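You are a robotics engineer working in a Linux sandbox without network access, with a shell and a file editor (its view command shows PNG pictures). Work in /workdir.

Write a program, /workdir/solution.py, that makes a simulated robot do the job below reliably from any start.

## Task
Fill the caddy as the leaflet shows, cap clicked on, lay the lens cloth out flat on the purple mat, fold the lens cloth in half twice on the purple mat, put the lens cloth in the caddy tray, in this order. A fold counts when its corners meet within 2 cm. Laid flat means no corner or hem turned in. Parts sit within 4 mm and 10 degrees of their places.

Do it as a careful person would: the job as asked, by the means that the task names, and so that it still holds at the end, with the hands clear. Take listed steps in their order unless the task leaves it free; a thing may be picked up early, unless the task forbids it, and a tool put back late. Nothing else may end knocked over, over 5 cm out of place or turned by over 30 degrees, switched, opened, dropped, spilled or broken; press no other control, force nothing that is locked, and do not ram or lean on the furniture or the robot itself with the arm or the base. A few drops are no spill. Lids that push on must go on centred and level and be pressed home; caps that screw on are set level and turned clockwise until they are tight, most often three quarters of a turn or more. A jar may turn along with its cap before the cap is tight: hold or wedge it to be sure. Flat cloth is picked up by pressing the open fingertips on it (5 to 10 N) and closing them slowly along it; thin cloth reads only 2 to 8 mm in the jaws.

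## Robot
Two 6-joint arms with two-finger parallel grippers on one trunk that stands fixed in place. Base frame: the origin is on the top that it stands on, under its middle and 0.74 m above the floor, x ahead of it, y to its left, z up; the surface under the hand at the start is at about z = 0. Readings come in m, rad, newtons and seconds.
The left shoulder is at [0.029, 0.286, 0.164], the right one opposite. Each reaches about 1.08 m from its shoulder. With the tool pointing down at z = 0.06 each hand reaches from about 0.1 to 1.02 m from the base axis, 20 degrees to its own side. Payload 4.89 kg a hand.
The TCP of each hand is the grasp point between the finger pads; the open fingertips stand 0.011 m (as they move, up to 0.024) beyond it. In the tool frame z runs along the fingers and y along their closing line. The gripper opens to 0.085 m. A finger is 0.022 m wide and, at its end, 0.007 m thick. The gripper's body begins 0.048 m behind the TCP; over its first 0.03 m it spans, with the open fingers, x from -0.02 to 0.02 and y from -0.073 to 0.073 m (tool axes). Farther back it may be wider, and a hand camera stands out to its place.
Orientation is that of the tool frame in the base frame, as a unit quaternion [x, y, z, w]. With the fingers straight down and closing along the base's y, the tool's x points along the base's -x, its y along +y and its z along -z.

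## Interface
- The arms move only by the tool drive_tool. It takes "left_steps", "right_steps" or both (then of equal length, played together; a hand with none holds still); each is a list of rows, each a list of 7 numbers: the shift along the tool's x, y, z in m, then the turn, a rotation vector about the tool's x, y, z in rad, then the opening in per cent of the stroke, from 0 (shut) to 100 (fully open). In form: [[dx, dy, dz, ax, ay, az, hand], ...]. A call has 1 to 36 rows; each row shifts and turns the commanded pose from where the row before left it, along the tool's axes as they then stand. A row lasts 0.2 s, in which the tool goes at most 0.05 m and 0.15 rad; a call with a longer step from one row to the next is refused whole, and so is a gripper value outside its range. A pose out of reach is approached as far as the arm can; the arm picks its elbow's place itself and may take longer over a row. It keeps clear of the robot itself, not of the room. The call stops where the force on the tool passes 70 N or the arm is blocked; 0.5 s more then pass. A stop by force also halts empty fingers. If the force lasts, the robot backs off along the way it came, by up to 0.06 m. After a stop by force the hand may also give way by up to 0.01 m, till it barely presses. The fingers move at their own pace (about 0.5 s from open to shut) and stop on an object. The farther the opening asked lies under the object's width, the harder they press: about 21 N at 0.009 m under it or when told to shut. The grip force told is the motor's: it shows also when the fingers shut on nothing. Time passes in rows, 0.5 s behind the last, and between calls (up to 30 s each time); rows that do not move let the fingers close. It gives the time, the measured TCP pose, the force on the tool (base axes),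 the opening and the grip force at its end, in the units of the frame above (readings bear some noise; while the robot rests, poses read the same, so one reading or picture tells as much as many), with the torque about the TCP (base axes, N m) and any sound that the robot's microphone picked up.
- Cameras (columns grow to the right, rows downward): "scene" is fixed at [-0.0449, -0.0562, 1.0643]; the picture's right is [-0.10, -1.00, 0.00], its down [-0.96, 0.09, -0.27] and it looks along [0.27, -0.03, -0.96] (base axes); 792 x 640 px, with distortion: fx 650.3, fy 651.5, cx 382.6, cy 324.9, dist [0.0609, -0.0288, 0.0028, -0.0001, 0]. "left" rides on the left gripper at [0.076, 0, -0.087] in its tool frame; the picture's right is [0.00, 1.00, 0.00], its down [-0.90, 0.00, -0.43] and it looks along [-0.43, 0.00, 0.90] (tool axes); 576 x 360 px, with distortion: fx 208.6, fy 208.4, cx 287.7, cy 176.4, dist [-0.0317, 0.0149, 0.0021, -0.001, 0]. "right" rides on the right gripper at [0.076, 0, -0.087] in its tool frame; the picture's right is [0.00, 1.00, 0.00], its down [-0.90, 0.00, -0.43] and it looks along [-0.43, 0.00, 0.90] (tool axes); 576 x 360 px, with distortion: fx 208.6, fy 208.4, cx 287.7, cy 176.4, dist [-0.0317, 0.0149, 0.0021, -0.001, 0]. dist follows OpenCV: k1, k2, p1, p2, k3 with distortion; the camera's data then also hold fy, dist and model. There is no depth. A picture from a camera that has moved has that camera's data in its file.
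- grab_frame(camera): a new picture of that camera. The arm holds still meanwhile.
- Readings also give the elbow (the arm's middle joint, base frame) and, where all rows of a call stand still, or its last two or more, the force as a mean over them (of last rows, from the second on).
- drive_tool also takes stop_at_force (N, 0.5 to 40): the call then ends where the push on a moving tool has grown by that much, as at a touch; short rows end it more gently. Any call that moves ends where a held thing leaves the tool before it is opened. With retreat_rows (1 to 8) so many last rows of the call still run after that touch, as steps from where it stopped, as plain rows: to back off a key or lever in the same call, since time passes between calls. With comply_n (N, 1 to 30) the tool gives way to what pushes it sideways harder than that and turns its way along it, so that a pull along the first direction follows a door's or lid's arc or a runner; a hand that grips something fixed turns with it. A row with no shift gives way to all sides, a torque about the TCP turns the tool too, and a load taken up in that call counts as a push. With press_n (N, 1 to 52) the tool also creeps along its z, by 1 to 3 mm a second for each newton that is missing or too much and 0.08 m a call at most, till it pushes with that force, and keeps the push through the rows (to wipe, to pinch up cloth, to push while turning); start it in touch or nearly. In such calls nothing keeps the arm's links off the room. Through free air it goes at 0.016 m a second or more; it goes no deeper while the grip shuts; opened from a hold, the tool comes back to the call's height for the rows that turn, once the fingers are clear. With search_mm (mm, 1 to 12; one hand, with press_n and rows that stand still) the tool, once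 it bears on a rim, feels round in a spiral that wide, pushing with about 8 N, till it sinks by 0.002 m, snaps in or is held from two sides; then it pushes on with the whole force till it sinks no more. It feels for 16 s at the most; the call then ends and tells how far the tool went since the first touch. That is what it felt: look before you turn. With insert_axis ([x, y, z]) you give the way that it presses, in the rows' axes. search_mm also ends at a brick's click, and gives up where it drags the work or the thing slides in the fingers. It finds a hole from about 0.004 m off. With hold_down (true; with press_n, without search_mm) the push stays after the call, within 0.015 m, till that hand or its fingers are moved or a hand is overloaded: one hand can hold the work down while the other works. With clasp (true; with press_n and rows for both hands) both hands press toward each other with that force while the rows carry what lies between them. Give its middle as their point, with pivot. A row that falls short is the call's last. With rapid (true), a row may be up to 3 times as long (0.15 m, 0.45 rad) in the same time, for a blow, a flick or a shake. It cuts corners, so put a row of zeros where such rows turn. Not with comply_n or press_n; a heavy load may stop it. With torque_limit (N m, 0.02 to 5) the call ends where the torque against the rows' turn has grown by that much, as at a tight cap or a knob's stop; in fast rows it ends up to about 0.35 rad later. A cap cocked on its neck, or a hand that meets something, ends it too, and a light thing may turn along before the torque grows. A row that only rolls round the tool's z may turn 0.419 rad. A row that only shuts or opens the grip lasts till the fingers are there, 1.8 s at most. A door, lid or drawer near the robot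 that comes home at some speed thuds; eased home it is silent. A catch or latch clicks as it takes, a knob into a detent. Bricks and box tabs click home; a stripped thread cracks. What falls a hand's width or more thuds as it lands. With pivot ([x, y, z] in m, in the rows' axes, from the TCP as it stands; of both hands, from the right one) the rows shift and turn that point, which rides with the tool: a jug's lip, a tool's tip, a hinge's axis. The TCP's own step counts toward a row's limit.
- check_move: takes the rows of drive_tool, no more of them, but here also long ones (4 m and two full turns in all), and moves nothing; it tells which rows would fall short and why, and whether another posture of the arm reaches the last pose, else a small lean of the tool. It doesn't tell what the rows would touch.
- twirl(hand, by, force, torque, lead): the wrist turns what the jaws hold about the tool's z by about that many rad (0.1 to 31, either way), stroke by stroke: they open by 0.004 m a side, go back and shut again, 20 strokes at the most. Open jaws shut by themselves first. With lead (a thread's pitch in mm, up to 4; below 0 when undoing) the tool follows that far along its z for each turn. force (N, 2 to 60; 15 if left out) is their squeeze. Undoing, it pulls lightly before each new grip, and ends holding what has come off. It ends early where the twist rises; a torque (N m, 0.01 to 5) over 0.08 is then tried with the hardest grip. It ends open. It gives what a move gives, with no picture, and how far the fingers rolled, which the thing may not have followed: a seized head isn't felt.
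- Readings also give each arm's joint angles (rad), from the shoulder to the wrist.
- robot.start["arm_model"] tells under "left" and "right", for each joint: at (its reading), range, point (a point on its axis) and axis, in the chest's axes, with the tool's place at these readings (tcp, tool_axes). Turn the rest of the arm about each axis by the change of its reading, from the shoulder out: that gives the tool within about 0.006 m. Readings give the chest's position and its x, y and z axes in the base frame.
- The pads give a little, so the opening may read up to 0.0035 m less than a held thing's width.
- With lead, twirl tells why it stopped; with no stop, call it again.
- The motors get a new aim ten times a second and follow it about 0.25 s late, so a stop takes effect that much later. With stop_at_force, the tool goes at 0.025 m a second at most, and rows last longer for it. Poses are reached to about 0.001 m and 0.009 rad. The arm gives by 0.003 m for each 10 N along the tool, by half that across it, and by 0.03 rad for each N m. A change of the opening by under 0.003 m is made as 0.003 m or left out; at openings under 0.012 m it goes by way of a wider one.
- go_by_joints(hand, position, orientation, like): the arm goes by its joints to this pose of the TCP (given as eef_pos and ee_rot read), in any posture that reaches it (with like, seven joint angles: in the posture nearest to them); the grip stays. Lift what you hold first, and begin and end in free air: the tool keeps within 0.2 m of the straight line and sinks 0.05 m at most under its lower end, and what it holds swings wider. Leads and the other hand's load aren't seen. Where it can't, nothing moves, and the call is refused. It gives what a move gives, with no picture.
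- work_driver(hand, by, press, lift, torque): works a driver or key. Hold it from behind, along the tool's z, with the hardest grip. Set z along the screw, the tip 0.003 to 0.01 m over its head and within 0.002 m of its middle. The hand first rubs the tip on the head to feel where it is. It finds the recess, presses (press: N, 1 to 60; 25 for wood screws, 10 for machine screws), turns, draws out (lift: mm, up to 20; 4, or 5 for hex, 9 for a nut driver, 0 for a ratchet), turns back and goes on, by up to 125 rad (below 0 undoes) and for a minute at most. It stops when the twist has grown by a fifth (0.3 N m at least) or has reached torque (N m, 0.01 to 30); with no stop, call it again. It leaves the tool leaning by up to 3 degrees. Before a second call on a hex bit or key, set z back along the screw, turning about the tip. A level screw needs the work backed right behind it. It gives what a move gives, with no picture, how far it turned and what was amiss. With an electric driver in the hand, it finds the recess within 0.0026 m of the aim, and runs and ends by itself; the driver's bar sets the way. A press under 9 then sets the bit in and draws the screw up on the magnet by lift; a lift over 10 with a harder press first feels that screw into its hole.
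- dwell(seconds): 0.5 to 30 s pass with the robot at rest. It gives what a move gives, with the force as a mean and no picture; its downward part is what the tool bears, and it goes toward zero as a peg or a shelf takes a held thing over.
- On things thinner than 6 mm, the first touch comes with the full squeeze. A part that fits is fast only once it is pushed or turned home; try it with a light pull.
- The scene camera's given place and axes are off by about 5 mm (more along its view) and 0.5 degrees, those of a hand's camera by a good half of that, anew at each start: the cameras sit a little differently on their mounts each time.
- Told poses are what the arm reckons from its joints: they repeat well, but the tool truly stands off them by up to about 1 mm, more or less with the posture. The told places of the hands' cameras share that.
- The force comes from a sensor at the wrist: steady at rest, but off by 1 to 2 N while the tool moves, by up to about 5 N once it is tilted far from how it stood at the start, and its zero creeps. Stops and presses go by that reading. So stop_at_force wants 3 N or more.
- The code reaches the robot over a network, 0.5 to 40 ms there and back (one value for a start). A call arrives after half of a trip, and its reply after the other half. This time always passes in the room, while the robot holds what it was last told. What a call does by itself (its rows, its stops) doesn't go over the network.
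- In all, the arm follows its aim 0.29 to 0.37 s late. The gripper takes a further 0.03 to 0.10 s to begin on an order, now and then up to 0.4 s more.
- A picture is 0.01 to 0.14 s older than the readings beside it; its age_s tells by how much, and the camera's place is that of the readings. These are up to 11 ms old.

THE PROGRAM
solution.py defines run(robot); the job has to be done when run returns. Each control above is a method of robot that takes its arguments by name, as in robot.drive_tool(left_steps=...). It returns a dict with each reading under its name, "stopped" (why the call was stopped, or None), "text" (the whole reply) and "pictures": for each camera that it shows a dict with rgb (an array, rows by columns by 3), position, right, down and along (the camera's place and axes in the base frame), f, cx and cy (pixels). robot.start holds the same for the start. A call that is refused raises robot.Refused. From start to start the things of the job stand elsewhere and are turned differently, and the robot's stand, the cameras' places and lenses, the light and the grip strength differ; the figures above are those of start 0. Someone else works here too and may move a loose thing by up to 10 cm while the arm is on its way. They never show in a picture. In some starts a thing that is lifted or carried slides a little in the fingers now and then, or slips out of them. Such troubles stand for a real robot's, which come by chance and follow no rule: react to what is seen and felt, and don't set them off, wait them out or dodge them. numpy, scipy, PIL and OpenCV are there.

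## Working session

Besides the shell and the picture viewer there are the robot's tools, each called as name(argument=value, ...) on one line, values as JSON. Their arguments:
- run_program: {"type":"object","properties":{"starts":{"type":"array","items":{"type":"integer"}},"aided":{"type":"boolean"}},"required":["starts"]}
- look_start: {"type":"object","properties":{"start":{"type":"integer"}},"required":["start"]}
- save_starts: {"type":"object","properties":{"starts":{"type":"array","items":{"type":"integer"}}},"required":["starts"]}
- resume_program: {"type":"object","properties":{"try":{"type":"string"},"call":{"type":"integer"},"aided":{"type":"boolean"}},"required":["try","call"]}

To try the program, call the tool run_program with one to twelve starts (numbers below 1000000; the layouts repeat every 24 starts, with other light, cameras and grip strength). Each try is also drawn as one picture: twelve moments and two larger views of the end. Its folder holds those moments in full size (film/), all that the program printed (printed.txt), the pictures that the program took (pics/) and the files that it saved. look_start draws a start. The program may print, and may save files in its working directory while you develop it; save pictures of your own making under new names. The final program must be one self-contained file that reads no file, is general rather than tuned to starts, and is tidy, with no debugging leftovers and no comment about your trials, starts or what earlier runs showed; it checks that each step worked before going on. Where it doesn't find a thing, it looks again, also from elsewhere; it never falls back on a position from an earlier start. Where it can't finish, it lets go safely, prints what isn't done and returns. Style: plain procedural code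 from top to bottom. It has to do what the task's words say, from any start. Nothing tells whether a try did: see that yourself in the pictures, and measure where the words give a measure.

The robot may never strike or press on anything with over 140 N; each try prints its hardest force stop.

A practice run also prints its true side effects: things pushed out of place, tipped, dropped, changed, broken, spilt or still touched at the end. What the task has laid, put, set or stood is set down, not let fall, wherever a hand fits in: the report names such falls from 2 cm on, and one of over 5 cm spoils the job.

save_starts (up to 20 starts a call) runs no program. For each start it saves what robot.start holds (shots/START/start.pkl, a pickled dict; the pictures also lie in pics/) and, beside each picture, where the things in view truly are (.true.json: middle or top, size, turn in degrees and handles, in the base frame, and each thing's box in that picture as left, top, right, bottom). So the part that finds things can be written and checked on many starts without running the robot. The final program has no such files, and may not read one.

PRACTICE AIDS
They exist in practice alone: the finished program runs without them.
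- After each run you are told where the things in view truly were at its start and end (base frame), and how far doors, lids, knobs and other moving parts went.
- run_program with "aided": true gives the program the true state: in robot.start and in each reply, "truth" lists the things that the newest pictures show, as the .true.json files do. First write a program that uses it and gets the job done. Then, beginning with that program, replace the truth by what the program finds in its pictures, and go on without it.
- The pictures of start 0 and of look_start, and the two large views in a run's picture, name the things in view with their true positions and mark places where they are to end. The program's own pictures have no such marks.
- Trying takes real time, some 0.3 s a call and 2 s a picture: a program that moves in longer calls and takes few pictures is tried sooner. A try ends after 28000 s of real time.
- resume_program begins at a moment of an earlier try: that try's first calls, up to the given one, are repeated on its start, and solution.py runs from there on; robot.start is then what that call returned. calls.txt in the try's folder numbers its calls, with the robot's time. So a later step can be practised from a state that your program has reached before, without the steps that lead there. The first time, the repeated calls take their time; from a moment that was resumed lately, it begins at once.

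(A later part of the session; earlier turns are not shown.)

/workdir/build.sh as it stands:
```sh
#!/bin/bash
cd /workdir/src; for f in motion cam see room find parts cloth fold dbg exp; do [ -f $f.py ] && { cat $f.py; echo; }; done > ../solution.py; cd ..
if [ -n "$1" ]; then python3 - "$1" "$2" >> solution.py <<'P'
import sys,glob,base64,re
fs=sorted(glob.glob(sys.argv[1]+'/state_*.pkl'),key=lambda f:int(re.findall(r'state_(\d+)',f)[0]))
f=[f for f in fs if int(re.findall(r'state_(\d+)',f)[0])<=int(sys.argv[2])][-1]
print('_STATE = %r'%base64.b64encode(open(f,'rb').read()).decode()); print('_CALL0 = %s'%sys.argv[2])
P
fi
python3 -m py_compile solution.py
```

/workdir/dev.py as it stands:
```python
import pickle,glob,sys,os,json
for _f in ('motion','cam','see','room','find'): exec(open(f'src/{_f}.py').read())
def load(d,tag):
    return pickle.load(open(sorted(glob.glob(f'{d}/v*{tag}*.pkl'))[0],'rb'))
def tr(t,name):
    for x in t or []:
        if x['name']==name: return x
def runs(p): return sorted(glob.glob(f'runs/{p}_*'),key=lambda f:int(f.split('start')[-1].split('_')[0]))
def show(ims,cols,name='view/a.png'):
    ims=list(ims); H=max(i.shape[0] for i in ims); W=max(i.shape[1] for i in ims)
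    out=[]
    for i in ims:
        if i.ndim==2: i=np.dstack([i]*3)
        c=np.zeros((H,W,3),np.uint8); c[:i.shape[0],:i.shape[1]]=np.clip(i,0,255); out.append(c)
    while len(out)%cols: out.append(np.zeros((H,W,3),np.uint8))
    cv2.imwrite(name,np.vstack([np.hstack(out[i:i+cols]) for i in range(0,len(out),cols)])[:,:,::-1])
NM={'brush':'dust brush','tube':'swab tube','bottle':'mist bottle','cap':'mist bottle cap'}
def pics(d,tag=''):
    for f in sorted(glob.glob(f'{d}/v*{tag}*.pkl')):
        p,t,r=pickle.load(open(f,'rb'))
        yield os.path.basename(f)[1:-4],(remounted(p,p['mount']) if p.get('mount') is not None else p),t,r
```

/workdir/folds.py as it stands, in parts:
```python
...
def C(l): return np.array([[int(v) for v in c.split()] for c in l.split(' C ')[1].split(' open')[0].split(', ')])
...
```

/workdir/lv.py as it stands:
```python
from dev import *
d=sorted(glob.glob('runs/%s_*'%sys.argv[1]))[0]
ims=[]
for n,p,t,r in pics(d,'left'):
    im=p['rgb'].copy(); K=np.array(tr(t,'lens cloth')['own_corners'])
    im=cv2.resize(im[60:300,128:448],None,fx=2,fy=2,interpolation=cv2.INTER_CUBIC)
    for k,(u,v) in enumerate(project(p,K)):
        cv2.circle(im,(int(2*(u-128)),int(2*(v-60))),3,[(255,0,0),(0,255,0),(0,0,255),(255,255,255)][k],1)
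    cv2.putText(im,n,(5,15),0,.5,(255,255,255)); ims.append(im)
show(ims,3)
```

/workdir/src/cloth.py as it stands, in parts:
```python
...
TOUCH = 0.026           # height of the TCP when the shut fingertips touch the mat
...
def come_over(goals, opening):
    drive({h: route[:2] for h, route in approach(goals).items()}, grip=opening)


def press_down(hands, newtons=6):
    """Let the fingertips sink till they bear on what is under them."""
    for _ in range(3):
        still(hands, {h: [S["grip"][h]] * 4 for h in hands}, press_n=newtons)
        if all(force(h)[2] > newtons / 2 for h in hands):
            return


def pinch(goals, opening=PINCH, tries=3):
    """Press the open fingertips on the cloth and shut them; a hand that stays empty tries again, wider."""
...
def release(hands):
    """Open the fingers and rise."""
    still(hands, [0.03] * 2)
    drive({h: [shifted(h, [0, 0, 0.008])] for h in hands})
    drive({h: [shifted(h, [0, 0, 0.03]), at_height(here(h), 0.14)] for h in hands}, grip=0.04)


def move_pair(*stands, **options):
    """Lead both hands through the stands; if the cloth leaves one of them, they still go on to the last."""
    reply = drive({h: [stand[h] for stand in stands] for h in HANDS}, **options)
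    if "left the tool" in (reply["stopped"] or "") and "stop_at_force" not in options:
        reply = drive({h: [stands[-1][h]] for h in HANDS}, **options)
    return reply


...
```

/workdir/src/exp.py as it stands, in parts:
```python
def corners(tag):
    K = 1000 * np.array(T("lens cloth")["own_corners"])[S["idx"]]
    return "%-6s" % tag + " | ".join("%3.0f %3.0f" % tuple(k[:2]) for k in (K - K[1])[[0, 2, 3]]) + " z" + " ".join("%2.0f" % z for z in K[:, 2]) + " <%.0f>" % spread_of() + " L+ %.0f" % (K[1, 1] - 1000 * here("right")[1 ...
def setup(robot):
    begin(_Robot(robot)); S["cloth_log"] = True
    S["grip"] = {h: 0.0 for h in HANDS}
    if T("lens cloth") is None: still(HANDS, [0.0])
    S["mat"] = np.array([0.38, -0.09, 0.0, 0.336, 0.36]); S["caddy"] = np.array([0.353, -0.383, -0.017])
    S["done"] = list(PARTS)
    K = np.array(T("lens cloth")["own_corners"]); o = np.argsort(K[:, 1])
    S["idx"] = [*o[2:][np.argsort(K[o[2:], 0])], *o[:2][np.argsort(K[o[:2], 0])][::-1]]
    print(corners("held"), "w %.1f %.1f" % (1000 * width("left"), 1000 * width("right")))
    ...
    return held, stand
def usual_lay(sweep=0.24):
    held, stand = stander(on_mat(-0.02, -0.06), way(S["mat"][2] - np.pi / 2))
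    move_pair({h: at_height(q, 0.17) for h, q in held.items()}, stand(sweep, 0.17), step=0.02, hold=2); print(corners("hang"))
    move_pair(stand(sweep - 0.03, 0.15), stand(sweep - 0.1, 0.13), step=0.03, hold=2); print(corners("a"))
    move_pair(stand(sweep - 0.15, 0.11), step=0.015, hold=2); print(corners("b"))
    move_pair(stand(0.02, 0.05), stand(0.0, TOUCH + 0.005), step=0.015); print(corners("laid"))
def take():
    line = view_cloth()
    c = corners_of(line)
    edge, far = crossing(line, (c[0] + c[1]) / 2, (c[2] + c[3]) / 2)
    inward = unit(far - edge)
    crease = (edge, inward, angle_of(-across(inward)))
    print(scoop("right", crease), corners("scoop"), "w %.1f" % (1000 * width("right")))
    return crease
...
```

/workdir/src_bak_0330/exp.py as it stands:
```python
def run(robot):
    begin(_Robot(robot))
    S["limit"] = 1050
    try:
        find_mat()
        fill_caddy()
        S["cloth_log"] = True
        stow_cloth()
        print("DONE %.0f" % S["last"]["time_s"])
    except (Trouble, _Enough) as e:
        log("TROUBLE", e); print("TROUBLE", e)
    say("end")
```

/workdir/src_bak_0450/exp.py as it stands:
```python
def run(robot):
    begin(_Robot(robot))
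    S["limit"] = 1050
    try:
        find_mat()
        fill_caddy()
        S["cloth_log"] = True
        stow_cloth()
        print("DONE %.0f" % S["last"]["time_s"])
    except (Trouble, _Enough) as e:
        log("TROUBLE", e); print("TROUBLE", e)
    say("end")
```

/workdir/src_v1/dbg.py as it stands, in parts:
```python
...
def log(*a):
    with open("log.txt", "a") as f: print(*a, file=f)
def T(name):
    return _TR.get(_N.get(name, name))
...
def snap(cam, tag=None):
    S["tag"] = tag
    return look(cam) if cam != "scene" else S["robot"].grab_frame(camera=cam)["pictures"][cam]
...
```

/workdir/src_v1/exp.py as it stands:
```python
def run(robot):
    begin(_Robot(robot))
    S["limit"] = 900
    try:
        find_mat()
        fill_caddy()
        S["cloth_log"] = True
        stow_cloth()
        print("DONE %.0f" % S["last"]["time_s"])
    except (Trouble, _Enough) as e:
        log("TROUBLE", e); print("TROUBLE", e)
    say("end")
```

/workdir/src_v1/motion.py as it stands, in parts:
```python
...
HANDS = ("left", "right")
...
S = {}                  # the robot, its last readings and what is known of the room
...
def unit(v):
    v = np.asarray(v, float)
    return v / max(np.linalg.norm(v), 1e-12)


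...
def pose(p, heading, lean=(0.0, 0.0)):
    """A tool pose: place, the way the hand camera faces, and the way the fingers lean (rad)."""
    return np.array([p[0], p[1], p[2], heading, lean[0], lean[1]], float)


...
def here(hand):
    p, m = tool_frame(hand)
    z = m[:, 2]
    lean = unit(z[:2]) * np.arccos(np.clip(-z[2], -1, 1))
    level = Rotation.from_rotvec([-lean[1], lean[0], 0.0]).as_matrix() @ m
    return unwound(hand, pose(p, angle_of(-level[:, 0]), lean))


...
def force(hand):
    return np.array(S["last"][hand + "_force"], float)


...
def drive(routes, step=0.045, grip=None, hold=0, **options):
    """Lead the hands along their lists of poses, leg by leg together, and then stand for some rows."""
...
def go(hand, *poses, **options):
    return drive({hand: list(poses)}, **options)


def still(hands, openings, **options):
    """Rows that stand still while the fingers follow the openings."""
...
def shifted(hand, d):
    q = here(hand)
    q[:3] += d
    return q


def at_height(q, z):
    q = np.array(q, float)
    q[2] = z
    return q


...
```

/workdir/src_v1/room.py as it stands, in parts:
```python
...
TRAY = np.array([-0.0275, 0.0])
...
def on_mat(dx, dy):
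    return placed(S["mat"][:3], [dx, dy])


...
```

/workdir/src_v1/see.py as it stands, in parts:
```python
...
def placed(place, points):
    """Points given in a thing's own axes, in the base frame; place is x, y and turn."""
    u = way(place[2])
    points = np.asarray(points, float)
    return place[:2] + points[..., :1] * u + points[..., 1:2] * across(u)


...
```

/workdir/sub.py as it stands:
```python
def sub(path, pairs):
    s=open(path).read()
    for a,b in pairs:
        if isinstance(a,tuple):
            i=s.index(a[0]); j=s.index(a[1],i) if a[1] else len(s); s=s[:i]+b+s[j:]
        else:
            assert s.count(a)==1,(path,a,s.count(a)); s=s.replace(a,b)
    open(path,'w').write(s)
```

```bash
cd /workdir && cat > hk2.py <<'E'
import sys,glob,re,numpy as np
from folds import C,sp
out=[]
for d in sorted(glob.glob('runs/0[3-7]*_start*')):
    try: L=[l for l in open(d+'/log.txt') if l.startswith('[') and ' C ' in l]
    except: continue
    if int(d[5:8])<39: continue
    tags=[l[1:l.find(']')] for l in L]
    hist=['','','','']; flat=None
    for i,t in enumerate(tags):
        K=C(L[i])
        if t=='taut':
            o=np.argsort(K[:,2])
            for k in range(4): hist[k]+='H' if K[k,2]>230 else '.'
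        if t=='far': flat=K
        if t=='strip' and tags[i-1].startswith('laid') and flat is not None:
            o=np.argsort(K[:,1]); idx=[*o[2:][np.argsort(K[o[2:],0])],*o[:2][np.argsort(K[o[:2],0])][::-1]]
            near=np.argsort(flat[:,0])[:2]
            for k in near:
                out.append((hist[k][-3:],flat[k,2],K[k,2],d[5:8]+d.split('start')[-1]))
            for k in range(4): hist[k]+='f'
from collections import defaultdict
G=defaultdict(list)
for h,a,b,d in out: G[h.rjust(2,'_')[-2:]].append((a,b))
for h,v in sorted(G.items()):
    v=np.array(v); print(h,len(v),'flatz',' '.join(map(str,sorted(v[:,0]))),'\n      flipped z',' '.join(map(str,sorted(v[:,1]))))
v=np.array([o[1:3] for o in out])
for lo,hi in((0,3),(4,5),(6,8),(9,30)):
    m=(v[:,0]>=lo)&(v[:,0]<=hi); print(lo,hi,' '.join(map(str,sorted(v[m,1]))))
E
python3 hk2.py
```

```text
.. 33 flatz 3 3 3 3 3 3 3 3 3 3 3 3 3 3 4 4 5 5 5 5 6 7 7 7 8 9 9 10 10 11 12 14 17 
      flipped z 3 3 3 3 3 3 3 3 3 3 3 3 3 3 3 3 3 3 4 4 4 5 5 5 6 7 7 8 8 9 10 11 15
.H 32 flatz 3 3 3 3 3 3 3 3 3 3 3 3 3 3 3 3 3 3 4 4 4 5 5 5 5 6 7 8 8 9 10 17 
      flipped z 3 3 3 3 3 3 3 3 3 3 3 3 3 3 4 4 4 5 6 6 6 7 7 9 9 10 10 11 11 11 13 13
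H. 41 flatz 3 3 3 3 3 3 3 3 3 3 3 3 3 3 3 3 3 3 3 3 5 5 5 5 5 5 5 5 6 6 7 7 8 8 8 9 10 11 11 13 14 
      flipped z 3 3 3 3 3 3 3 3 3 3 3 3 3 3 3 3 3 4 4 4 4 4 4 5 5 5 6 7 7 7 7 7 7 8 8 9 11 12 14 15 20
HH 18 flatz 3 3 3 3 3 3 3 3 3 3 3 4 5 5 5 6 8 17 
      flipped z 3 3 3 3 3 3 3 3 3 3 3 3 3 3 4 5 6 7
_. 2 flatz 3 6 
      flipped z 3 7
_H 2 flatz 3 7 
      flipped z 3 4
0 3 3 3 3 3 3 3 3 3 3 3 3 3 3 3 3 3 3 3 3 3 4 4 4 4 4 4 4 4 4 5 5 5 5 5 6 6 6 6 6 7 7 7 7 7 7 7 7 7 8 8 8 9 9 10 10 10 11 11 11 11 12 13 14 15 20
4 5 3 3 3 3 3 3 3 3 3 3 3 3 3 3 3 4 4 4 5 5 6 7 9 13 15
6 8 3 3 3 3 3 3 3 3 3 3 3 3 3 3 3 4 4 5 7 8
9 30 3 3 3 3 3 3 3 3 3 3 3 3 3 3 3 7 9 11
```

```bash
cd /workdir && cat > hk3.py <<'E'
import sys,glob,re,numpy as np
from folds import C,sp
rows=[]
for d in sorted(glob.glob('runs/0[3-7]*_start*')):
    try: A=[l for l in open(d+'/log.txt')]
    except: continue
    if int(d[5:8])<39: continue
    L=[l for l in A if (l.startswith('[') and ' C ' in l) or l.startswith('strips')]
    tags=[l[1:l.find(']')] if l[0]=='[' else 'S' for l in L]
    for i,t in enumerate(tags):
        if t!='held' or 'strip' not in tags[max(0,i-5):i]: continue
        K=C(L[i]); o=np.argsort(K[:,1]); idx=[*o[2:][np.argsort(K[o[2:],0])],*o[:2][np.argsort(K[o[:2],0])][::-1]]
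        j=i+1; ev={}
        while j<len(tags) and tags[j] not in('held','pinch','far','S'):
            k=re.sub(r'\d','',tags[j]); 
            if k not in ev: ev[k]=(C(L[j])[idx],L[j])
            j+=1
        if 'hang' not in ev or 'laid' not in ev: continue
        m=max(m for m in range(i) if tags[m].startswith('laid'))
        st=' > '.join('%3d %3d z%2d'%(*(C(L[k])[idx][3]-C(L[k])[idx][2])[:2],C(L[k])[idx][3,2]) for k in range(m,i) if tags[k]=='strip')
        K=K[idx]; H=ev['hang'][0]; Q=ev['laid'][0]; E=(ev.get('tray') or ev.get('quarter') or ev['laid'])[0]
        s='%s %3s %4s'%(d[5:8],d.split('start')[-1],L[i].split()[1])
        s+=' h2 %3d %3d %3d laid %3d %3d end %3d %3d | '%(*(H[3]-H[2]),*(Q[3]-Q[2])[:2],*(E[3]-E[2])[:2])+st
        if np.hypot(*(Q[0]-Q[1])[:2])<25: rows.append((np.hypot(*(Q[3]-Q[2])[:2]),s))
for a,s in sorted(rows,reverse=True): print(s)
E
python3 hk3.py | cut -c1-150
```

```text
039  70 #370 h2  -7 -39  16 laid -14 -43 end  -5 -15 |   2   4 z 3 >  -2   6 z 5 >  -5   6 z 5
066  90 #352 h2  -6  11  24 laid  -7 -39 end  -7 -25 |  15   4 z12 >   4   5 z13 >   3   5 z17 >   3   4 z17
066  98 #411 h2  -4 -12  21 laid  -8 -38 end  -8 -38 |   2   2 z 4 >  -3   2 z 5 >  -7   2 z 5
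051  85 #232 h2  -8  -1   8 laid  -9 -37 end  -7 -34 |   2   2 z11 >  -6   2 z11 >  -6   2 z11
066  96 #371 h2 -29 -18   6 laid -35 -14 end -15 -10 |  -1   1 z 6 >  -8   3 z 7
039  88 #259 h2   1  -7  -5 laid   3  37 end  -1  40 |  -4  -2 z10 >  -2  -2 z14 >  -2  -2 z14
066  92 #224 h2  -7 -15   6 laid  -1 -29 end   1 -13 |   2  -3 z 5 >  -4  -2 z 5 >  -4  -2 z 5
066 101 #440 h2 -11  -1  17 laid  -4 -25 end  -5 -28 |  -5  17 z 5 >  -9  16 z 5 >  -9  16 z 5
066  91 #212 h2 -13 -25  14 laid -19 -15 end  -4 -13 |  -3   3 z15 > -10   2 z16
039  61 #217 h2   1   2  16 laid   7 -19 end   4 -18 |   2   2 z10 >  -6   3 z12
051  87 #237 h2 -16   4  -2 laid -19   6 end -19   6 |   8  -2 z12 >   1  -2 z10 >  -3  -2 z10
066 100 #224 h2  12 -12  10 laid  10 -16 end  10 -16 |   2  -4 z20 >  -3  -7 z14
051  86 #242 h2   1 -21  11 laid  -3 -16 end  -2 -13 |   1   5 z13 >  -5   5 z11
066  96 #239 h2 -18   2   5 laid -15  -5 end -15  -5 |   2  -1 z 8 >  -6  -2 z 7 >  -6  -2 z 8
039  68 #252 h2   1  -7  12 laid   7 -14 end   7 -13 |  -1  -1 z14 >  -5   0 z13
069 114 #225 h2 -10  -2   8 laid -11  -9 end  -7 -12 |   2   3 z 8 >  -6   5 z 7
039  69 #556 h2  -6  11  -4 laid  -8  11 end  -8  12 | -11   4 z 9 >  -7   2 z10 >  -7   2 z10 >  -7   2 z10
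069 112 #224 h2 -10 -20   4 laid -13  -3 end -10  -2 |   1  -1 z10 >  -6  -1 z 9 >  -9  -1 z 8
069 109 #256 h2 -14  -9   2 laid   1 -13 end   1 -11 |  -4  -5 z12 > -13  -5 z12
051  81 #292 h2   3  -1  16 laid   1 -13 end   2 -13 |   4   5 z 4 >  -5   3 z 6
039  74 #513 h2   4 -26   9 laid   7 -11 end   5 -10 |  -1   1 z 6 >  -8   3 z 9
066  99 #215 h2 -20 -10   7 laid  -9  -9 end  -6 -14 |   0   6 z 5 >  -8   6 z 5
066  94 #437 h2   4  -6   4 laid  11  -6 end   4  -9 |   9   3 z28 >   0  -1 z17
039  79 #267 h2 -11   4   9 laid  -9  -8 end -11  -8 |  -1   3 z 7 >  -8   4 z 7
051  89 #237 h2  -6  10   5 laid  -4 -11 end  -5 -14 |   2   1 z 6 >  -6   4 z 9
069 110 #248 h2   1 -16  11 laid   9  -7 end 106 -42 |   4   0 z16 >  -2   2 z16
069 106 #209 h2 -15   0   5 laid  -9  -7 end  -2  -7 |   1   1 z 6 >  -7   1 z 6
069 104 #353 h2 -13  -4   5 laid -10  -5 end -13  -4 |   0   3 z19 >  -7   5 z17
069 103 #249 h2  -9 -18  14 laid  -1 -11 end   0 -16 |   1   3 z 9 >  -5   4 z 8
069 110 #426 h2  -6  -1  13 laid   0 -11 end   1 -14 |   0  -1 z 4 >  -7   0 z 5
051  78 #233 h2  -5 -12  14 laid  -4 -10 end  -5 -14 |   1   3 z15 >  -5   4 z14 >  -6   4 z13
066 102 #232 h2 -13   1   6 laid  -8  -7 end  -7 -11 |   0   2 z15 >  -7   5 z15
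066  95 #219 h2  -7   0   9 laid   0 -10 end   0 -12 |   0   2 z 9 >  -6   5 z 8 >  -8   5 z 7
069 114 #362 h2  -3 -22   9 laid   4  -9 end   1  -8 |   1   2 z18 >  -6   3 z16
039  71 #465 h2 -11   0  13 laid  -4  -9 end  -3 -11 |   1   6 z 6 >  -8   6 z 9 > -10   7 z 9
051  75 #257 h2   2 -12   6 laid   3  -9 end   2 -11 |  -1  -2 z12 >  -6   0 z11 >  -8   0 z11
039  72 #235 h2   6   2  13 laid   3  -9 end   1  -9 |   3  -2 z 5 >  -4   0 z 6 >  -5   1 z 6
066 100 #381 h2  -6   5   4 laid  -5  -8 end  -5  -8 |   1   3 z 7 >  -7   3 z 6
051  84 #216 h2  -7  -4   4 laid  -7  -6 end  -7  -8 |   2  -1 z 7 >  -4   1 z 7 >  -6   1 z 7
039  76 #184 h2  -7 -14  15 laid  -2  -9 end   3 -15 |   2   4 z 5 >  -2   7 z 5
069 107 #254 h2 -11   2   3 laid   1  -9 end  -1  -5 |  -1  -2 z 8 >  -9  -1 z 8
069 113 #203 h2 -12   5   7 laid   0  -9 end   0  -8 |   2   2 z 4 >  -7   2 z 5
051  77 #288 h2 -11 -19   4 laid  -7  -5 end  -8  -7 |   0   0 z10 >  -9   0 z 9
039  57 #206 h2 -15   3   7 laid  -8  -3 end  -8  -4 |   0   3 z10 >  -7   4 z10
039  56 #229 h2  -3   0  -2 laid   0   8 end  -1  10 | -11   9 z10 >  -2   9 z10
066  93 #480 h2   1 -15  10 laid  -3  -7 end  -2  -8 |   2   2 z 8 >  -5   2 z 9 >  -6   2 z 9
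051  87 #486 h2  -4  -5   7 laid  -4  -6 end  -2 -10 |   2   1 z 4 >  -5   3 z 6
069 104 #198 h2  -3   0  -2 laid   7   1 end   6  -3 |   0  -3 z15 >   1  -2 z18
069 106 #369 h2 -14  -7  -1 laid  -7   0 end  -6   0 |   0  -2 z 8 >  -8  -1 z 9
051  80 #206 h2  -1   4   8 laid   5  -4 end   4  -5 |   1   1 z 9 >   2   1 z15 >   2   1 z15
066  93 #295 h2  -1  -9  -2 laid   5   3 end   5   2 |   0  -4 z11 >  -6  -2 z 9
051  82 #480 h2  -8  -9   7 laid  -3  -5 end  -3  -5 |   0   1 z13 >  -7   3 z13 >  -9   3 z14 > -10   4 z15
069 111 #276 h2 -11   3   5 laid  -1  -5 end   3  -9 |   1   2 z 5 >  -7   3 z 6 >  -7   3 z 6
051  75 #444 h2   1  -8  12 laid   0  -5 end   0  -6 |   3   1 z 4 >  -3   4 z 5 >  -3   5 z 5
039  70 #210 h2  -1   0   8 laid   0  -5 end   1  -7 |  10   3 z 3 >  -8  -2 z11 >  -8  -2 z 6
051  82 #303 h2  -2 -16   7 laid  -2  -4 end  -1  -4 |   3   2 z 9 >  -3   3 z10 >  -4   4 z11
039  69 #200 h2  -6  -3   4 laid  -2  -4 end  -2  -5 |   2   3 z 4 >  -7   2 z 5 >  -7   2 z 5
069 108 #234 h2 -10  -6   5 laid   0  -4 end   1  -3 |   2   0 z 5 >  -8   0 z 5
039  71 #222 h2  -2  -6   9 laid  -2  -3 end  -3  -3 |   2   4 z13 >  -6   5 z14
```

```bash
cd /workdir && cat exp_base.py > src/exp.py; cat >> src/exp.py <<'E'
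def run(robot):
    setup(robot)
    goals = {h: at_height(here(h), TOUCH + 0.002) for h in HANDS}
    move_pair(goals); release(HANDS); print(corners("rel"))
    tip = np.array(T("lens cloth")["own_corners"])[S["idx"][3], :2]
    inward = unit([-1.0, 1.0])
    go("left", pose([*on_mat(0.08, 0.15), 0.16], here("left")[3]))
    for depth in (0.024, 0.01):
        q = pose([*(tip + depth * inward), TOUCH + 0.012], np.pi / 4)
        go("right", at_height(q, 0.05), q, grip=0.0)
        press_down(["right"], 3); still(["right"], [0.0] * 5, press_n=3)
        print(corners("iron"), np.round(1000 * here("right")[2], 1), force("right"))
        go("right", shifted("right", [0, 0, 0.025]))
    come_over(goals, 0.036)
    print(pinch(goals, 0.036, 2), corners("held"))
    usual_lay()
E
./build.sh
```

```text
(no output)
```

resume_program(try="runs/071_start123", call=301, aided=true)

```text
start 123: the program ran to its end; ended at 610 s after 27 calls; force stops 0; side effects: polishing cloth is still touched; picture: runs/076_start123/film.png
truly, at the start (base frame, m): dust brush middle [0.438, 0.175, 0.007], turned -121.0 degrees; swab tube middle [0.224, 0.145, 0.036], turned 155.0 degrees; mist bottle middle [0.3, 0.14, 0.05], turned 97.0 degrees; mist bottle cap middle [0.162, 0.276, 0.013], turned -120.0 degrees; lens cloth middle [0.086, 0.16, 0.017], its own corners [[0.177, 0.115, 0.001], [0.164, 0.2, 0.015], [0.027, 0.153, 0.001], [0.049, 0.06, 0.001]], 26% lying open; purple mat top [0.38, -0.09, 0.002], turned -90.0 degrees; caddy tray top [0.322, -0.382, 0.004], turned -90.0 degrees; leaflet middle [0.645, -0.45, 0.133], turned -90.0 degrees; cleaning caddy middle [0.35, -0.382, 0.01], turned -90.0 degrees; thumb nut middle [0.485, 0.39, 0.009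], turned -90.0 degrees; top pad middle [0.42, 0.365, 0.006], turned -90.0 degrees; thumb nut middle [0.485, 0.442, 0.009], turned -90.0 degrees
truly, at the end (base frame, m): dust brush middle [0.446, -0.386, 0.022], turned -91.0 degrees; swab tube middle [0.446, -0.459, 0.04], turned 124.0 degrees; mist bottle middle [0.448, -0.31, 0.054], turned 40.0 degrees; mist bottle cap middle [0.448, -0.31, 0.094], turned 154.0 degrees; lens cloth middle [0.354, -0.102, 0.011], its own corners [[0.424, -0.041, 0.003], [0.401, -0.061, 0.008], [0.419, -0.042, 0.015], [0.423, -0.044, 0.013]], 21% lying open; caddy tray top [0.325, -0.383, 0.004], turned -91.0 degrees; cleaning caddy middle [0.353, -0.383, 0.01], turned -91.0 degrees; leaflet middle [0.645, -0.45, 0.133], turned -90.0 degrees
held   -8   2 |   0 -243 | -12 -238 z13 12  3  5 <245> L+ 119 w 2.0 2.4
rel    -6   2 |   0 -246 | -12 -240 z11 10  3  5 <248> L+ 121
iron   -6   2 |   0 -246 | -11 -240 z10 10  3  4 <248> L+ 224 28.1 [1.  0.6 2.5]
iron   -6   2 |   0 -246 |  -9 -240 z10 10  3  4 <248> L+ 232 28.3 [-0.2  0.   3.6]
True held   -7   0 |   1 -209 | -13 -206 z12 11  3  5 <209> L+ 102
hang   -4   2 |   0 -25 | -24 -12 z39 40 34 42 <27> L+ 17
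a      -5   2 |  -1 -18 | -20 -37 z10 11  3 10 <42> L+ 42
b      -5   3 |   1  -4 | -19 -24 z11 11  3 14 <31> L+ 69
laid   -4   2 |   1   3 | -22 -17 z15 13  3  8 <30> L+ 105
```

```bash
cd /workdir && cat > hk4.py <<'E'
import sys,glob,re,numpy as np
from folds import C,sp
from collections import defaultdict
G=defaultdict(list)
for d in sorted(glob.glob('runs/0[3-7]*_start*')):
    try: L=[l for l in open(d+'/log.txt') if l.startswith('[') and ' C ' in l]
    except: continue
    if int(d[5:8])<39: continue
    tags=[l[1:l.find(']')] for l in L]; pairs=[]
    for i,t in enumerate(tags):
        if t=='taut': pairs.append(set(np.flatnonzero(C(L[i])[:,2]>230)))
        if t!='held' or 'strip' not in tags[max(0,i-5):i]: continue
        K=C(L[i]); o=np.argsort(K[:,1]); idx=[*o[2:][np.argsort(K[o[2:],0])],*o[:2][np.argsort(K[o[:2],0])][::-1]]
        j=i+1; ev={}
        while j<len(tags) and tags[j] not in('held','pinch','far'):
            k=re.sub(r'\d','',tags[j]); 
            if k not in ev: ev[k]=(C(L[j])[idx],L[j])
            j+=1
        if 'hang' not in ev or 'laid' not in ev: continue
        K=K[idx]; H=ev['hang'][0]; Q=ev['laid'][0]
        if np.hypot(*(Q[0]-Q[1])[:2])>25: continue
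        h=''.join('O' if p=={idx[3],idx[0]} else 'S' if p=={idx[3],idx[2]} else 'h' if idx[3] in p else '.' for p in pairs)
        key=('O' if 'O' in h else '')+('S' if 'S' in h else '')+('h' if 'h' in h else '')
        G[key].append('%s:%d,%d(%d,%d)'%(h[-4:],(H[3]-H[2])[0]-(K[3]-K[2])[0],(H[3]-H[2])[1],*(Q[3]-Q[2])[:2]))
for k,v in G.items(): print(k or '-',len(v),'  '.join(v))
E
python3 hk4.py
```

```text
h 10 .h:1,0(0,8)  h.:1,-3(-2,-4)  h.h.:5,-12(3,-9)  h.:-4,1(-8,-7)  h.:-5,-25(-19,-15)  hhh.:-12,2(-15,-5)  h.:0,0(7,1)  h.:-4,-6(0,-4)  h.h.:-4,-9(1,-13)  hhhh:3,-1(0,-11)
Oh 16 .hO:-7,3(-8,-3)  h.O:3,-7(7,-14)  .h.O:0,-39(-14,-43)  hO:2,4(5,-4)  hO.h:6,-1(1,-13)  .hO:2,-4(-7,-6)  h..O:8,-21(-3,-16)  O.O.:1,5(-5,-8)  .O.O:-1,-1(-4,-25)  h.O:-3,-15(-1,-29)  hO.O:3,-9(5,3)  h.O:2,0(0,-10)  h..O:-23,-18(-35,-14)  ..hO:-4,-4(-10,-5)  hO.:-1,2(1,-9)  hO:2,-16(9,-7)
O 8 O:7,2(7,-19)  .O:6,0(0,-5)  ..O:10,2(3,-9)  ..O:1,-12(-4,-10)  O.:-2,-1(-9,-37)  ..O:-4,4(-19,6)  .O:-7,0(-9,-7)  .O:-2,-2(-11,-9)
OSh 6 ..h.:2,11(-8,11)  .S.O:13,-26(7,-11)  ..SO:2,-8(0,-5)  S.hO:2,-9(-3,-5)  hOSO:2,-5(-4,-6)  SOhO:2,-22(4,-9)
Sh 6 hS.:5,-6(-2,-3)  S.h:3,-7(3,37)  .Sh.:3,-16(-2,-4)  Sh.:14,-12(10,-16)  h.Sh:5,11(-7,-39)  hhh.:5,-15(-3,-7)
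OS 8 O.SO:0,0(-4,-9)  S.SO:1,4(-9,-8)  .SOO:-3,-19(-7,-5)  .SSO:6,-6(11,-6)  .SO:-1,-18(-1,-11)  SO.O:-4,-7(-7,0)  .SO:-2,3(-1,-5)  S.O:1,-20(-13,-3)
- 5 .:-5,-14(-2,-9)  ..:0,10(-4,-11)  ..:-1,-12(-8,-38)  ..:-12,-10(-9,-9)  ..:-3,5(0,-9)
```

```bash
cd /workdir && python3 - <<'E'
import json,glob
for s in (19,2,3):
    f=sorted(glob.glob(f'shots/{s}/*scene*.true.json')+glob.glob(f'shots/{s}/pics/*scene*.true.json'))[0]
    d=json.load(open(f))
    for t in (d if isinstance(d,list) else d['things']):
        if t['name'] in('purple mat','cleaning caddy'): print(s,t.get('top') or t.get('centre'))
E
```

```text
19 [0.33, -0.04, 0.002]
19 [0.3, -0.332, 0.01]
2 [0.38, -0.09, 0.002]
2 [0.35, -0.382, 0.01]
3 [0.38, -0.09, 0.002]
3 [0.35, -0.382, 0.01]
```

```bash
cd /workdir && python3 - <<'E'
from sub import sub
sub('exp_base.py',[('''    S["mat"] = np.array([0.38, -0.09, 0.0, 0.336, 0.36]); S["caddy"] = np.array([0.353, -0.383, -0.017])
''','''    S["mat"] = np.array([0.38, -0.09, 0.0, 0.336, 0.36] if S["last"]["time_s"] > 540 else [0.33, -0.04, 0.0, 0.336, 0.36]); S["caddy"] = np.array([*on_mat(-0.03, -0.292), 0.0])
'''),
('def usual_lay(sweep=0.24):','def usual_lay(sweep=0.24, shots=False):'),
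('print(corners("hang"))','print(corners("hang")); shots and snap("left", "hang")'),
('print(corners("a"))','print(corners("a")); shots and snap("left", "a")'),
('print(corners("b"))','print(corners("b")); shots and snap("left", "b")')])
E
cat exp_base.py > src/exp.py; cat >> src/exp.py <<'E'
def run(robot):
    setup(robot)
    usual_lay(shots=True)
    release(HANDS); print(corners("rel"))
    edge, inward, heading = take()
    for back, z in ((0.02, 0.08), (0.04, 0.11), (0.06, 0.13), (0.08, 0.145)):
        go("right", pose([*(edge + back * inward), z], heading), step=0.015, hold=1); print(corners("up%.0f" % (1000 * z)))
    for back, z in ((0.02, 0.125), (-0.04, 0.1), (-0.1, 0.075)):
        go("right", pose([*(edge + back * inward), z], heading), step=0.015, hold=1); print(corners("dn%.0f" % (1000 * z)))
    go("right", *[pose([*placed(S["caddy"], TRAY + [0.0, y]), z], S["caddy"][2]) for y, z in ((-0.05, 0.065), (-0.058, TOUCH + 0.008))], step=0.012)
    print(corners("tray"))
E
./build.sh
```

```text
(no output)
```

resume_program(try="runs/071_start115", call=282, aided=true)

```text
start 115: the program ran to its end; ended at 564 s after 25 calls; force stops 0; side effects: polishing cloth is still touched; picture: runs/077_start115/film.png
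truly, at the start (base frame, m): dust brush middle [0.118, 0.187, 0.007], turned 9.0 degrees; swab tube middle [0.32, 0.17, 0.036], turned 148.0 degrees; mist bottle middle [0.549, 0.225, 0.05], turned 96.0 degrees; mist bottle cap middle [0.267, 0.285, 0.013], turned -67.0 degrees; lens cloth middle [-0.029, 0.253, 0.019], its own corners [[0.06, 0.197, 0.001], [0.061, 0.273, 0.013], [-0.104, 0.279, -0.012], [-0.083, 0.165, 0.001]], 26% lying open; purple mat top [0.33, -0.04, 0.002], turned -90.0 degrees; caddy tray top [0.272, -0.332, 0.004], turned -90.0 degrees; leaflet middle [0.597, -0.407, 0.133], turned -89.0 degrees; thumb nut middle [0.435, 0.44, 0.009], turned -90.0 degrees; top pad middle [0.37, 0.415, 0.006], turned -90.0 degrees; thumb nut middle [0.435, 0.492, 0.009], turned -90.0 degrees; cleaning caddy middle [0.3, -0.332, 0.01], turned -90.0 degrees; thumb nut middle [0.435, 0.544, 0.009], turned -90.0 degrees; pressure plate middle [0.245, 0.43, 0.02], turned -90.0 degrees; new screen middle [0.37, 0.558, 0.01], turned -90.0 degrees; leaflet middle [0.586, 0.63, 0.133], turned -90.0 degrees
truly, at the end (base frame, m): dust brush middle [0.394, -0.333, 0.022], turned -90.0 degrees; swab tube middle [0.393, -0.407, 0.04], turned 88.0 degrees; mist bottle middle [0.394, -0.256, 0.054], turned 51.0 degrees; mist bottle cap middle [0.394, -0.256, 0.094], turned -126.0 degrees; lens cloth middle [0.278, -0.32, 0.018], its own corners [[0.355, -0.263, 0.011], [0.343, -0.261, 0.005], [0.342, -0.298, 0.007], [0.354, -0.28, 0.017]], 23% lying open; purple mat top [0.33, -0.04, 0.002], turned -90.0 degrees; caddy tray top [0.272, -0.332, 0.004], turned -90.0 degrees; cleaning caddy middle [0.3, -0.332, 0.01], turned -90.0 degrees; top pad middle [0.37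, 0.415, 0.006], turned -90.0 degrees; thumb nut middle [0.435, 0.44, 0.009], turned -90.0 degrees; leaflet middle [0.597, -0.407, 0.133], turned -89.0 degrees; thumb nut middle [0.435, 0.492, 0.009], turned -90.0 degrees; pressure plate middle [0.245, 0.43, 0.02], turned -90.0 degrees; thumb nut middle [0.435, 0.544, 0.009], turned -90.0 degrees; new screen middle [0.37, 0.558, 0.01], turned -90.0 degrees; thumb nut middle [0.435, 0.596, 0.009], turned -90.0 degrees
held   -3 -11 | -12 -242 | -23 -244 z12  8  6  6 <245> L+ 118 w 1.9 1.9
hang   -4   4 |  -7 -23 |  -5 -22 z36 22 19 36 <27> L+ 19
a      -6  -9 |  -9 -11 |  -8 -48 z11  8  3  3 <49> L+ 64
b      -6  -8 | -10  -6 |  -7 -35 z14  7  3 13 <36> L+ 88
laid   -5 -11 | -12  -2 |  -8 -35 z17  6  3  4 <36> L+ 126
rel    -4 -10 | -11  -3 |  -8 -37 z18  5  3  6 <38> L+ 128
True scoop  -4 -11 | -12  -2 | -10 -37 z21  8  3  9 <38> L+ 129 w 3.1
up80   -4 -11 | -12  -1 | -12 -37 z 9  6  3  5 <39> L+ 100
up110  -4 -10 | -13  -1 | -13 -37 z10  5  3 14 <39> L+ 81
up130  -3 -12 | -12   0 | -11 -27 z14  6  3 15 <29> L+ 58
up145  -4 -13 | -12  -4 | -11 -39 z21  6  3  9 <41> L+ 36
dn125  -4 -17 | -11  -1 | -10 -29 z14  7  3 15 <31> L+ 65
dn100  -2 -16 | -11  -3 | -10 -31 z15 10  3 15 <33> L+ 91
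dn75   -2 -16 | -12   0 | -13 -37 z10  7  3  5 <39> L+ 100
tray   -1 -17 | -12   2 | -13 -35 z17 11  5  7 <37> L+ 103
```

```bash
cd /workdir; python3 lv.py 077
```

```text
(no output)
```

View /workdir/view/a.png

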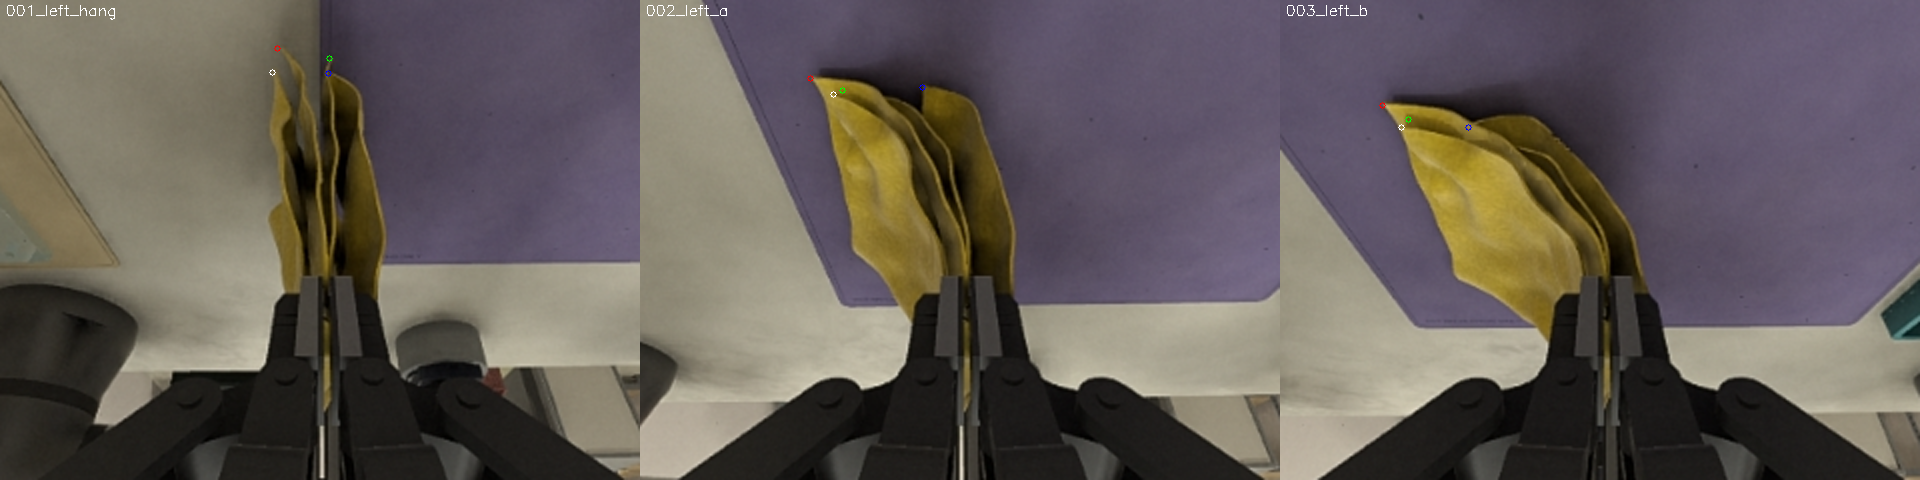

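```bash
cd /workdir && cat > hk5.py <<'E'
import sys,glob,re,numpy as np
from folds import C,sp
from collections import defaultdict
def face(K):
    f=np.roll(K,-1,0); return '+' if np.sum(K[:,0]*f[:,1]-K[:,1]*f[:,0])>0 else '-'
G=defaultdict(list)
for d in sorted(glob.glob('runs/0[3-7]*_start*')):
    try: L=[l for l in open(d+'/log.txt') if l.startswith('[') and ' C ' in l]
    except: continue
    if int(d[5:8])<39: continue
    tags=[l[1:l.find(']')] for l in L]; s=''; flat=None
    for i,t in enumerate(tags):
        K=C(L[i])
        if t=='taut': s+=' T'+''.join(map(str,np.flatnonzero(K[:,2]>230)))
        if t=='far':
            flat=K; s+=' F%s[%s]'%(face(K),' '.join('%d'%z for z in K[:,2]))
            for k in range(4): G[k,face(K)].append(K[k,2])
        if t=='strip' and tags[i-1].startswith('laid') and flat is not None:
            o=np.argsort(K[:,1]); idx=[*o[2:][np.argsort(K[o[2:],0])],*o[:2][np.argsort(K[o[:2],0])][::-1]]
            near=np.argsort(flat[:,0])[:2]; far=[k for k in range(4) if k not in near]; um=min(far,key=lambda k:K[k,1])
            s+=' f1(%s U-%d)'%(' '.join('%d:%d'%(k,K[k,2]) for k in near),um)
        if t=='quarter' and flat is not None:
            lp=max(near,key=lambda k:flat[k,1]); s+=' q(%d,%d)'%tuple((K[um]-K[lp])[:2])
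    if s.count('F')>1: print(d[5:8],d.split('start')[-1],s)
for k,v in sorted(G.items()): print(k,len(v),'mean %.1f'%np.mean(v),'>=8: %.2f'%np.mean(np.array(v)>=8))
E
python3 hk5.py | cut -c1-260
```

```text
039 69  T02 T23 F+[3 14 5 4] f1(3:3 2:3 U-0) q(-14,-5) T13 T12 T03 F+[5 13 8 10] f1(0:9 3:11 U-1) q(6,-57) T02 T02 T123 T01 F+[5 11 3 11] f1(2:7 3:9 U-0) q(-9,-16)
039 70  T03 T23 F+[5 3 3 7] f1(1:3 0:7 U-2) q(5,-10) T013 T023 T12 F+[9 3 3 3] f1(3:7 0:3 U-1) q(-13,-43)
039 71  T02 T03 T23 F+[10 3 6 3] f1(2:3 3:3 U-0) q(-11,-3) T12 T03 T23 F-[3 10 3 3] f1(0:7 1:3 U-3) q(1,-11)
039 74  T012 T23 T03 F+[3 5 6 11] T23 F+[3 5 6 3] f1(0:20 1:3 U-2) q(76,-56) T13 T12 F-[17 8 3 14] f1(0:3 3:3 U-2) q(-3,-13)
051 75  T0 T123 T023 T12 F-[7 8 3 3] f1(1:3 2:7 U-0) q(-10,-9) T123 T03 T01 F+[3 3 7 8] f1(2:3 3:3 U-0) q(-5,-9)
051 77  T012 T03 T23 F+[6 3 5 6] T23 F-[8 14 3 4] f1(1:3 0:8 U-3) q(-6,-13)
051 78  T02 T23 F+[10 18 4 4] T12 F+[10 8 3 3] f1(0:3 3:3 U-1) q(5,-11)
051 81  T0 T1 T13 T23 F+[3 3 12 3] T12 F+[3 3 6 3] f1(0:3 3:12 U-1) q(3,-5)
051 82  T012 T23 T03 T12 F+[3 3 3 10] f1(1:3 2:7 U-3) q(-7,-5) T02 T123 T01 F-[6 10 5 3] f1(2:3 3:8 U-1) q(-9,-2)
051 86  T02 T123 T02 T12 F-[9 5 3 16] T23 F-[5 5 3 5] f1(0:5 1:3 U-3) q(3,-18)
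051 87  T0 T03 T23 F+[3 3 4 4] f1(1:7 0:5 U-2) T023 T01 T03 T01 F+[3 10 4 6] f1(3:3 2:3 U-0) q(-1,-14)
066 100  T03 T02 T23 F+[8 3 3 3] f1(2:3 3:13 U-0) q(0,-17) T13 T23 T01 F+[7 3 3 3] f1(1:7 0:3 U-2) q(-6,-9)
066 101  T02 T123 T0 T12 F-[10 5 3 11] f1(1:3 2:11 U-0) q(80,-23) T13 T12 F-[11 3 3 5] f1(3:3 0:3 U-2) q(2,-33) T013 T013 T012 T03
066 93  T02 T23 T03 F+[5 3 8 3] T23 F+[7 3 5 4] f1(0:4 1:9 U-2) q(-16,-7) T0123 T0123 T2 T012 T03 F-[3 12 3 17] f1(0:6 3:3 U-2) q(-8,-18)
066 94  T01 T03 T12 T12 F+[4 3 11 3] T23 F+[3 3 7 3] f1(1:14 0:7 U-2) q(-6,-6)
066 96  T0 T013 T02 T23 F+[3 3 3 3] f1(2:3 3:6 U-0) q(-20,-9) T13 T03 F-[3 8 7 9] f1(1:3 2:3 U-0) q(-36,-17)
069 103  T12 T03 F-[3 7 3 20] T23 F-[3 7 3 4] f1(0:7 1:3 U-3) q(3,-16) T01 T23
069 104  T02 T23 F+[6 3 4 4] f1(2:3 3:13 U-0) q(-21,1) T023 T13 T12 F+[5 11 4 3] f1(3:11 0:6 U-1) q(-6,-6)
069 105  T0 T03 F+[5 3 9 3] f1(0:3 3:3 U-1) q(180,-35) T0 T013 T12 F-[9 3 3 3] f1(2:6 1:3 U-0) q(-89,19)
069 106  T03 F-[20 3 3 8] T01 F-[6 3 3 7] f1(2:4 3:3 U-1) q(1,-8) T23 T01 F+[4 7 5 3] f1(2:3 3:4 U-0) q(-13,-3) T23 T01
069 110  T0 T01 F+[9 3 3 3] f1(2:3 3:11 U-0) q(110,-58) T0123 T0123 T023 T03 F+[6 3 3 3] f1(2:3 1:15 U-3) q(19,-8) T02
069 111  T0 T12 F-[18 8 3 13] T01 F-[6 3 3 9] f1(3:3 2:4 U-1) q(11,-12)
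069 114  T01 T03 F+[3 5 6 3] f1(1:4 2:4 U-3) q(4,-10) T012 T03 F-[9 13 6 5] f1(1:3 2:5 U-0) q(1,-10)
(0, '+') 47 mean 5.2 >=8: 0.19
(0, '-') 27 mean 7.5 >=8: 0.41
(1, '+') 47 mean 4.9 >=8: 0.17
(1, '-') 27 mean 6.5 >=8: 0.37
(2, '+') 47 mean 5.2 >=8: 0.19
(2, '-') 27 mean 3.7 >=8: 0.04
(3, '+') 47 mean 4.4 >=8: 0.13
(3, '-') 27 mean 7.7 >=8: 0.41
```

```bash
cd /workdir && cat exp_base.py > src/exp.py; cat >> src/exp.py <<'E'
def run(robot):
    setup(robot)
    goals = {h: at_height(here(h), TOUCH + 0.002) for h in HANDS}
    move_pair(goals); release(HANDS); print(corners("rel"))
    tip = np.array(T("lens cloth")["own_corners"])[S["idx"][3], :2]
    eye = pose([*(tip + [-0.045, 0.03]), 0.09], np.pi, (-0.35, 0.0))
    drive({"left": [pose([*on_mat(0.08, 0.2), 0.16], here("left")[3])], "right": [eye]}); snap("right", "before")
    for along in (0.046, 0.03, 0.016):
        q = pose([*(tip + [-0.005, along]), TOUCH + 0.012], np.pi / 2)
        go("right", at_height(q, 0.05), q, grip=0.0)
        press_down(["right"], 3); still(["right"], [0.0] * 3, press_n=3)
        print(corners("iron"), np.round(1000 * here("right")[2], 1), force("right"))
        go("right", shifted("right", [0, 0, 0.02]))
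    go("right", eye); snap("right", "after")
    come_over(goals, 0.036)
    print(pinch(goals, 0.03, 2), corners("held"))
    usual_lay(shots=True)
E
./build.sh; sed -i "s/pics(d,'left')/pics(d,'')/" lv.py
```

```text
(no output)
```

resume_program(try="runs/071_start115", call=282, aided=true)

```text
start 115: the program ran to its end; ended at 587 s after 39 calls; force stops 0; side effects: polishing cloth is still touched; picture: runs/078_start115/film.png
truly, at the start (base frame, m): dust brush middle [0.118, 0.187, 0.007], turned 9.0 degrees; swab tube middle [0.32, 0.17, 0.036], turned 148.0 degrees; mist bottle middle [0.549, 0.225, 0.05], turned 96.0 degrees; mist bottle cap middle [0.267, 0.285, 0.013], turned -67.0 degrees; lens cloth middle [-0.029, 0.253, 0.019], its own corners [[0.06, 0.197, 0.001], [0.061, 0.273, 0.013], [-0.104, 0.279, -0.012], [-0.083, 0.165, 0.001]], 26% lying open; purple mat top [0.33, -0.04, 0.002], turned -90.0 degrees; caddy tray top [0.272, -0.332, 0.004], turned -90.0 degrees; leaflet middle [0.597, -0.407, 0.133], turned -89.0 degrees; thumb nut middle [0.435, 0.44, 0.009], turned -90.0 degrees; top pad middle [0.37, 0.415, 0.006], turned -90.0 degrees; thumb nut middle [0.435, 0.492, 0.009], turned -90.0 degrees; cleaning caddy middle [0.3, -0.332, 0.01], turned -90.0 degrees; thumb nut middle [0.435, 0.544, 0.009], turned -90.0 degrees; pressure plate middle [0.245, 0.43, 0.02], turned -90.0 degrees; new screen middle [0.37, 0.558, 0.01], turned -90.0 degrees; leaflet middle [0.586, 0.63, 0.133], turned -90.0 degrees
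truly, at the end (base frame, m): dust brush middle [0.394, -0.333, 0.022], turned -90.0 degrees; swab tube middle [0.393, -0.407, 0.04], turned 88.0 degrees; mist bottle middle [0.394, -0.256, 0.054], turned 51.0 degrees; mist bottle cap middle [0.394, -0.256, 0.094], turned -126.0 degrees; lens cloth middle [0.303, -0.047, 0.01], its own corners [[0.368, 0.025, 0.008], [0.354, 0.023, 0.003], [0.36, -0.006, 0.004], [0.37, 0.009, 0.01]], 24% lying open; purple mat top [0.33, -0.04, 0.002], turned -90.0 degrees; caddy tray top [0.272, -0.332, 0.004], turned -90.0 degrees; cleaning caddy middle [0.3, -0.332, 0.01], turned -90.0 degrees; leaflet middle [0.597, -0.407, 0.133], turned -89.0 degrees
held   -3 -11 | -12 -242 | -23 -244 z12  8  6  6 <245> L+ 118 w 1.9 1.9
rel    -3 -10 | -12 -242 | -23 -245 z10  8  6  4 <246> L+ 119
iron   -3 -10 | -12 -242 | -23 -245 z10  8  6  4 <246> L+ 198 33.4 [-0.2  0.1  0.7]
iron   -3 -10 | -12 -242 | -24 -246 z10  8  6  4 <247> L+ 215 33.2 [-0.2 -0.1  1.2]
iron   -3 -10 | -12 -242 | -21 -249 z10  8  3  3 <250> L+ 229 33.0 [0.2 0.  0.9]
True held   -2 -12 |  -6 -237 | -15 -242 z11  8  5  4 <242> L+ 118
hang    4  -2 | -11 -25 | -18 -48 z42 22 19 27 <51> L+ 15
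a       1 -14 | -11  -9 | -10 -54 z12  7  3  3 <55> L+ 59
b       2 -15 | -12  -5 |  -7 -36 z10  6  3 12 <37> L+ 87
laid    2 -16 | -14  -2 |  -8 -31 z10  8  3  4 <32> L+ 124
```

```bash
cd /workdir; python3 lv.py 078
```

```text
(no output)
```

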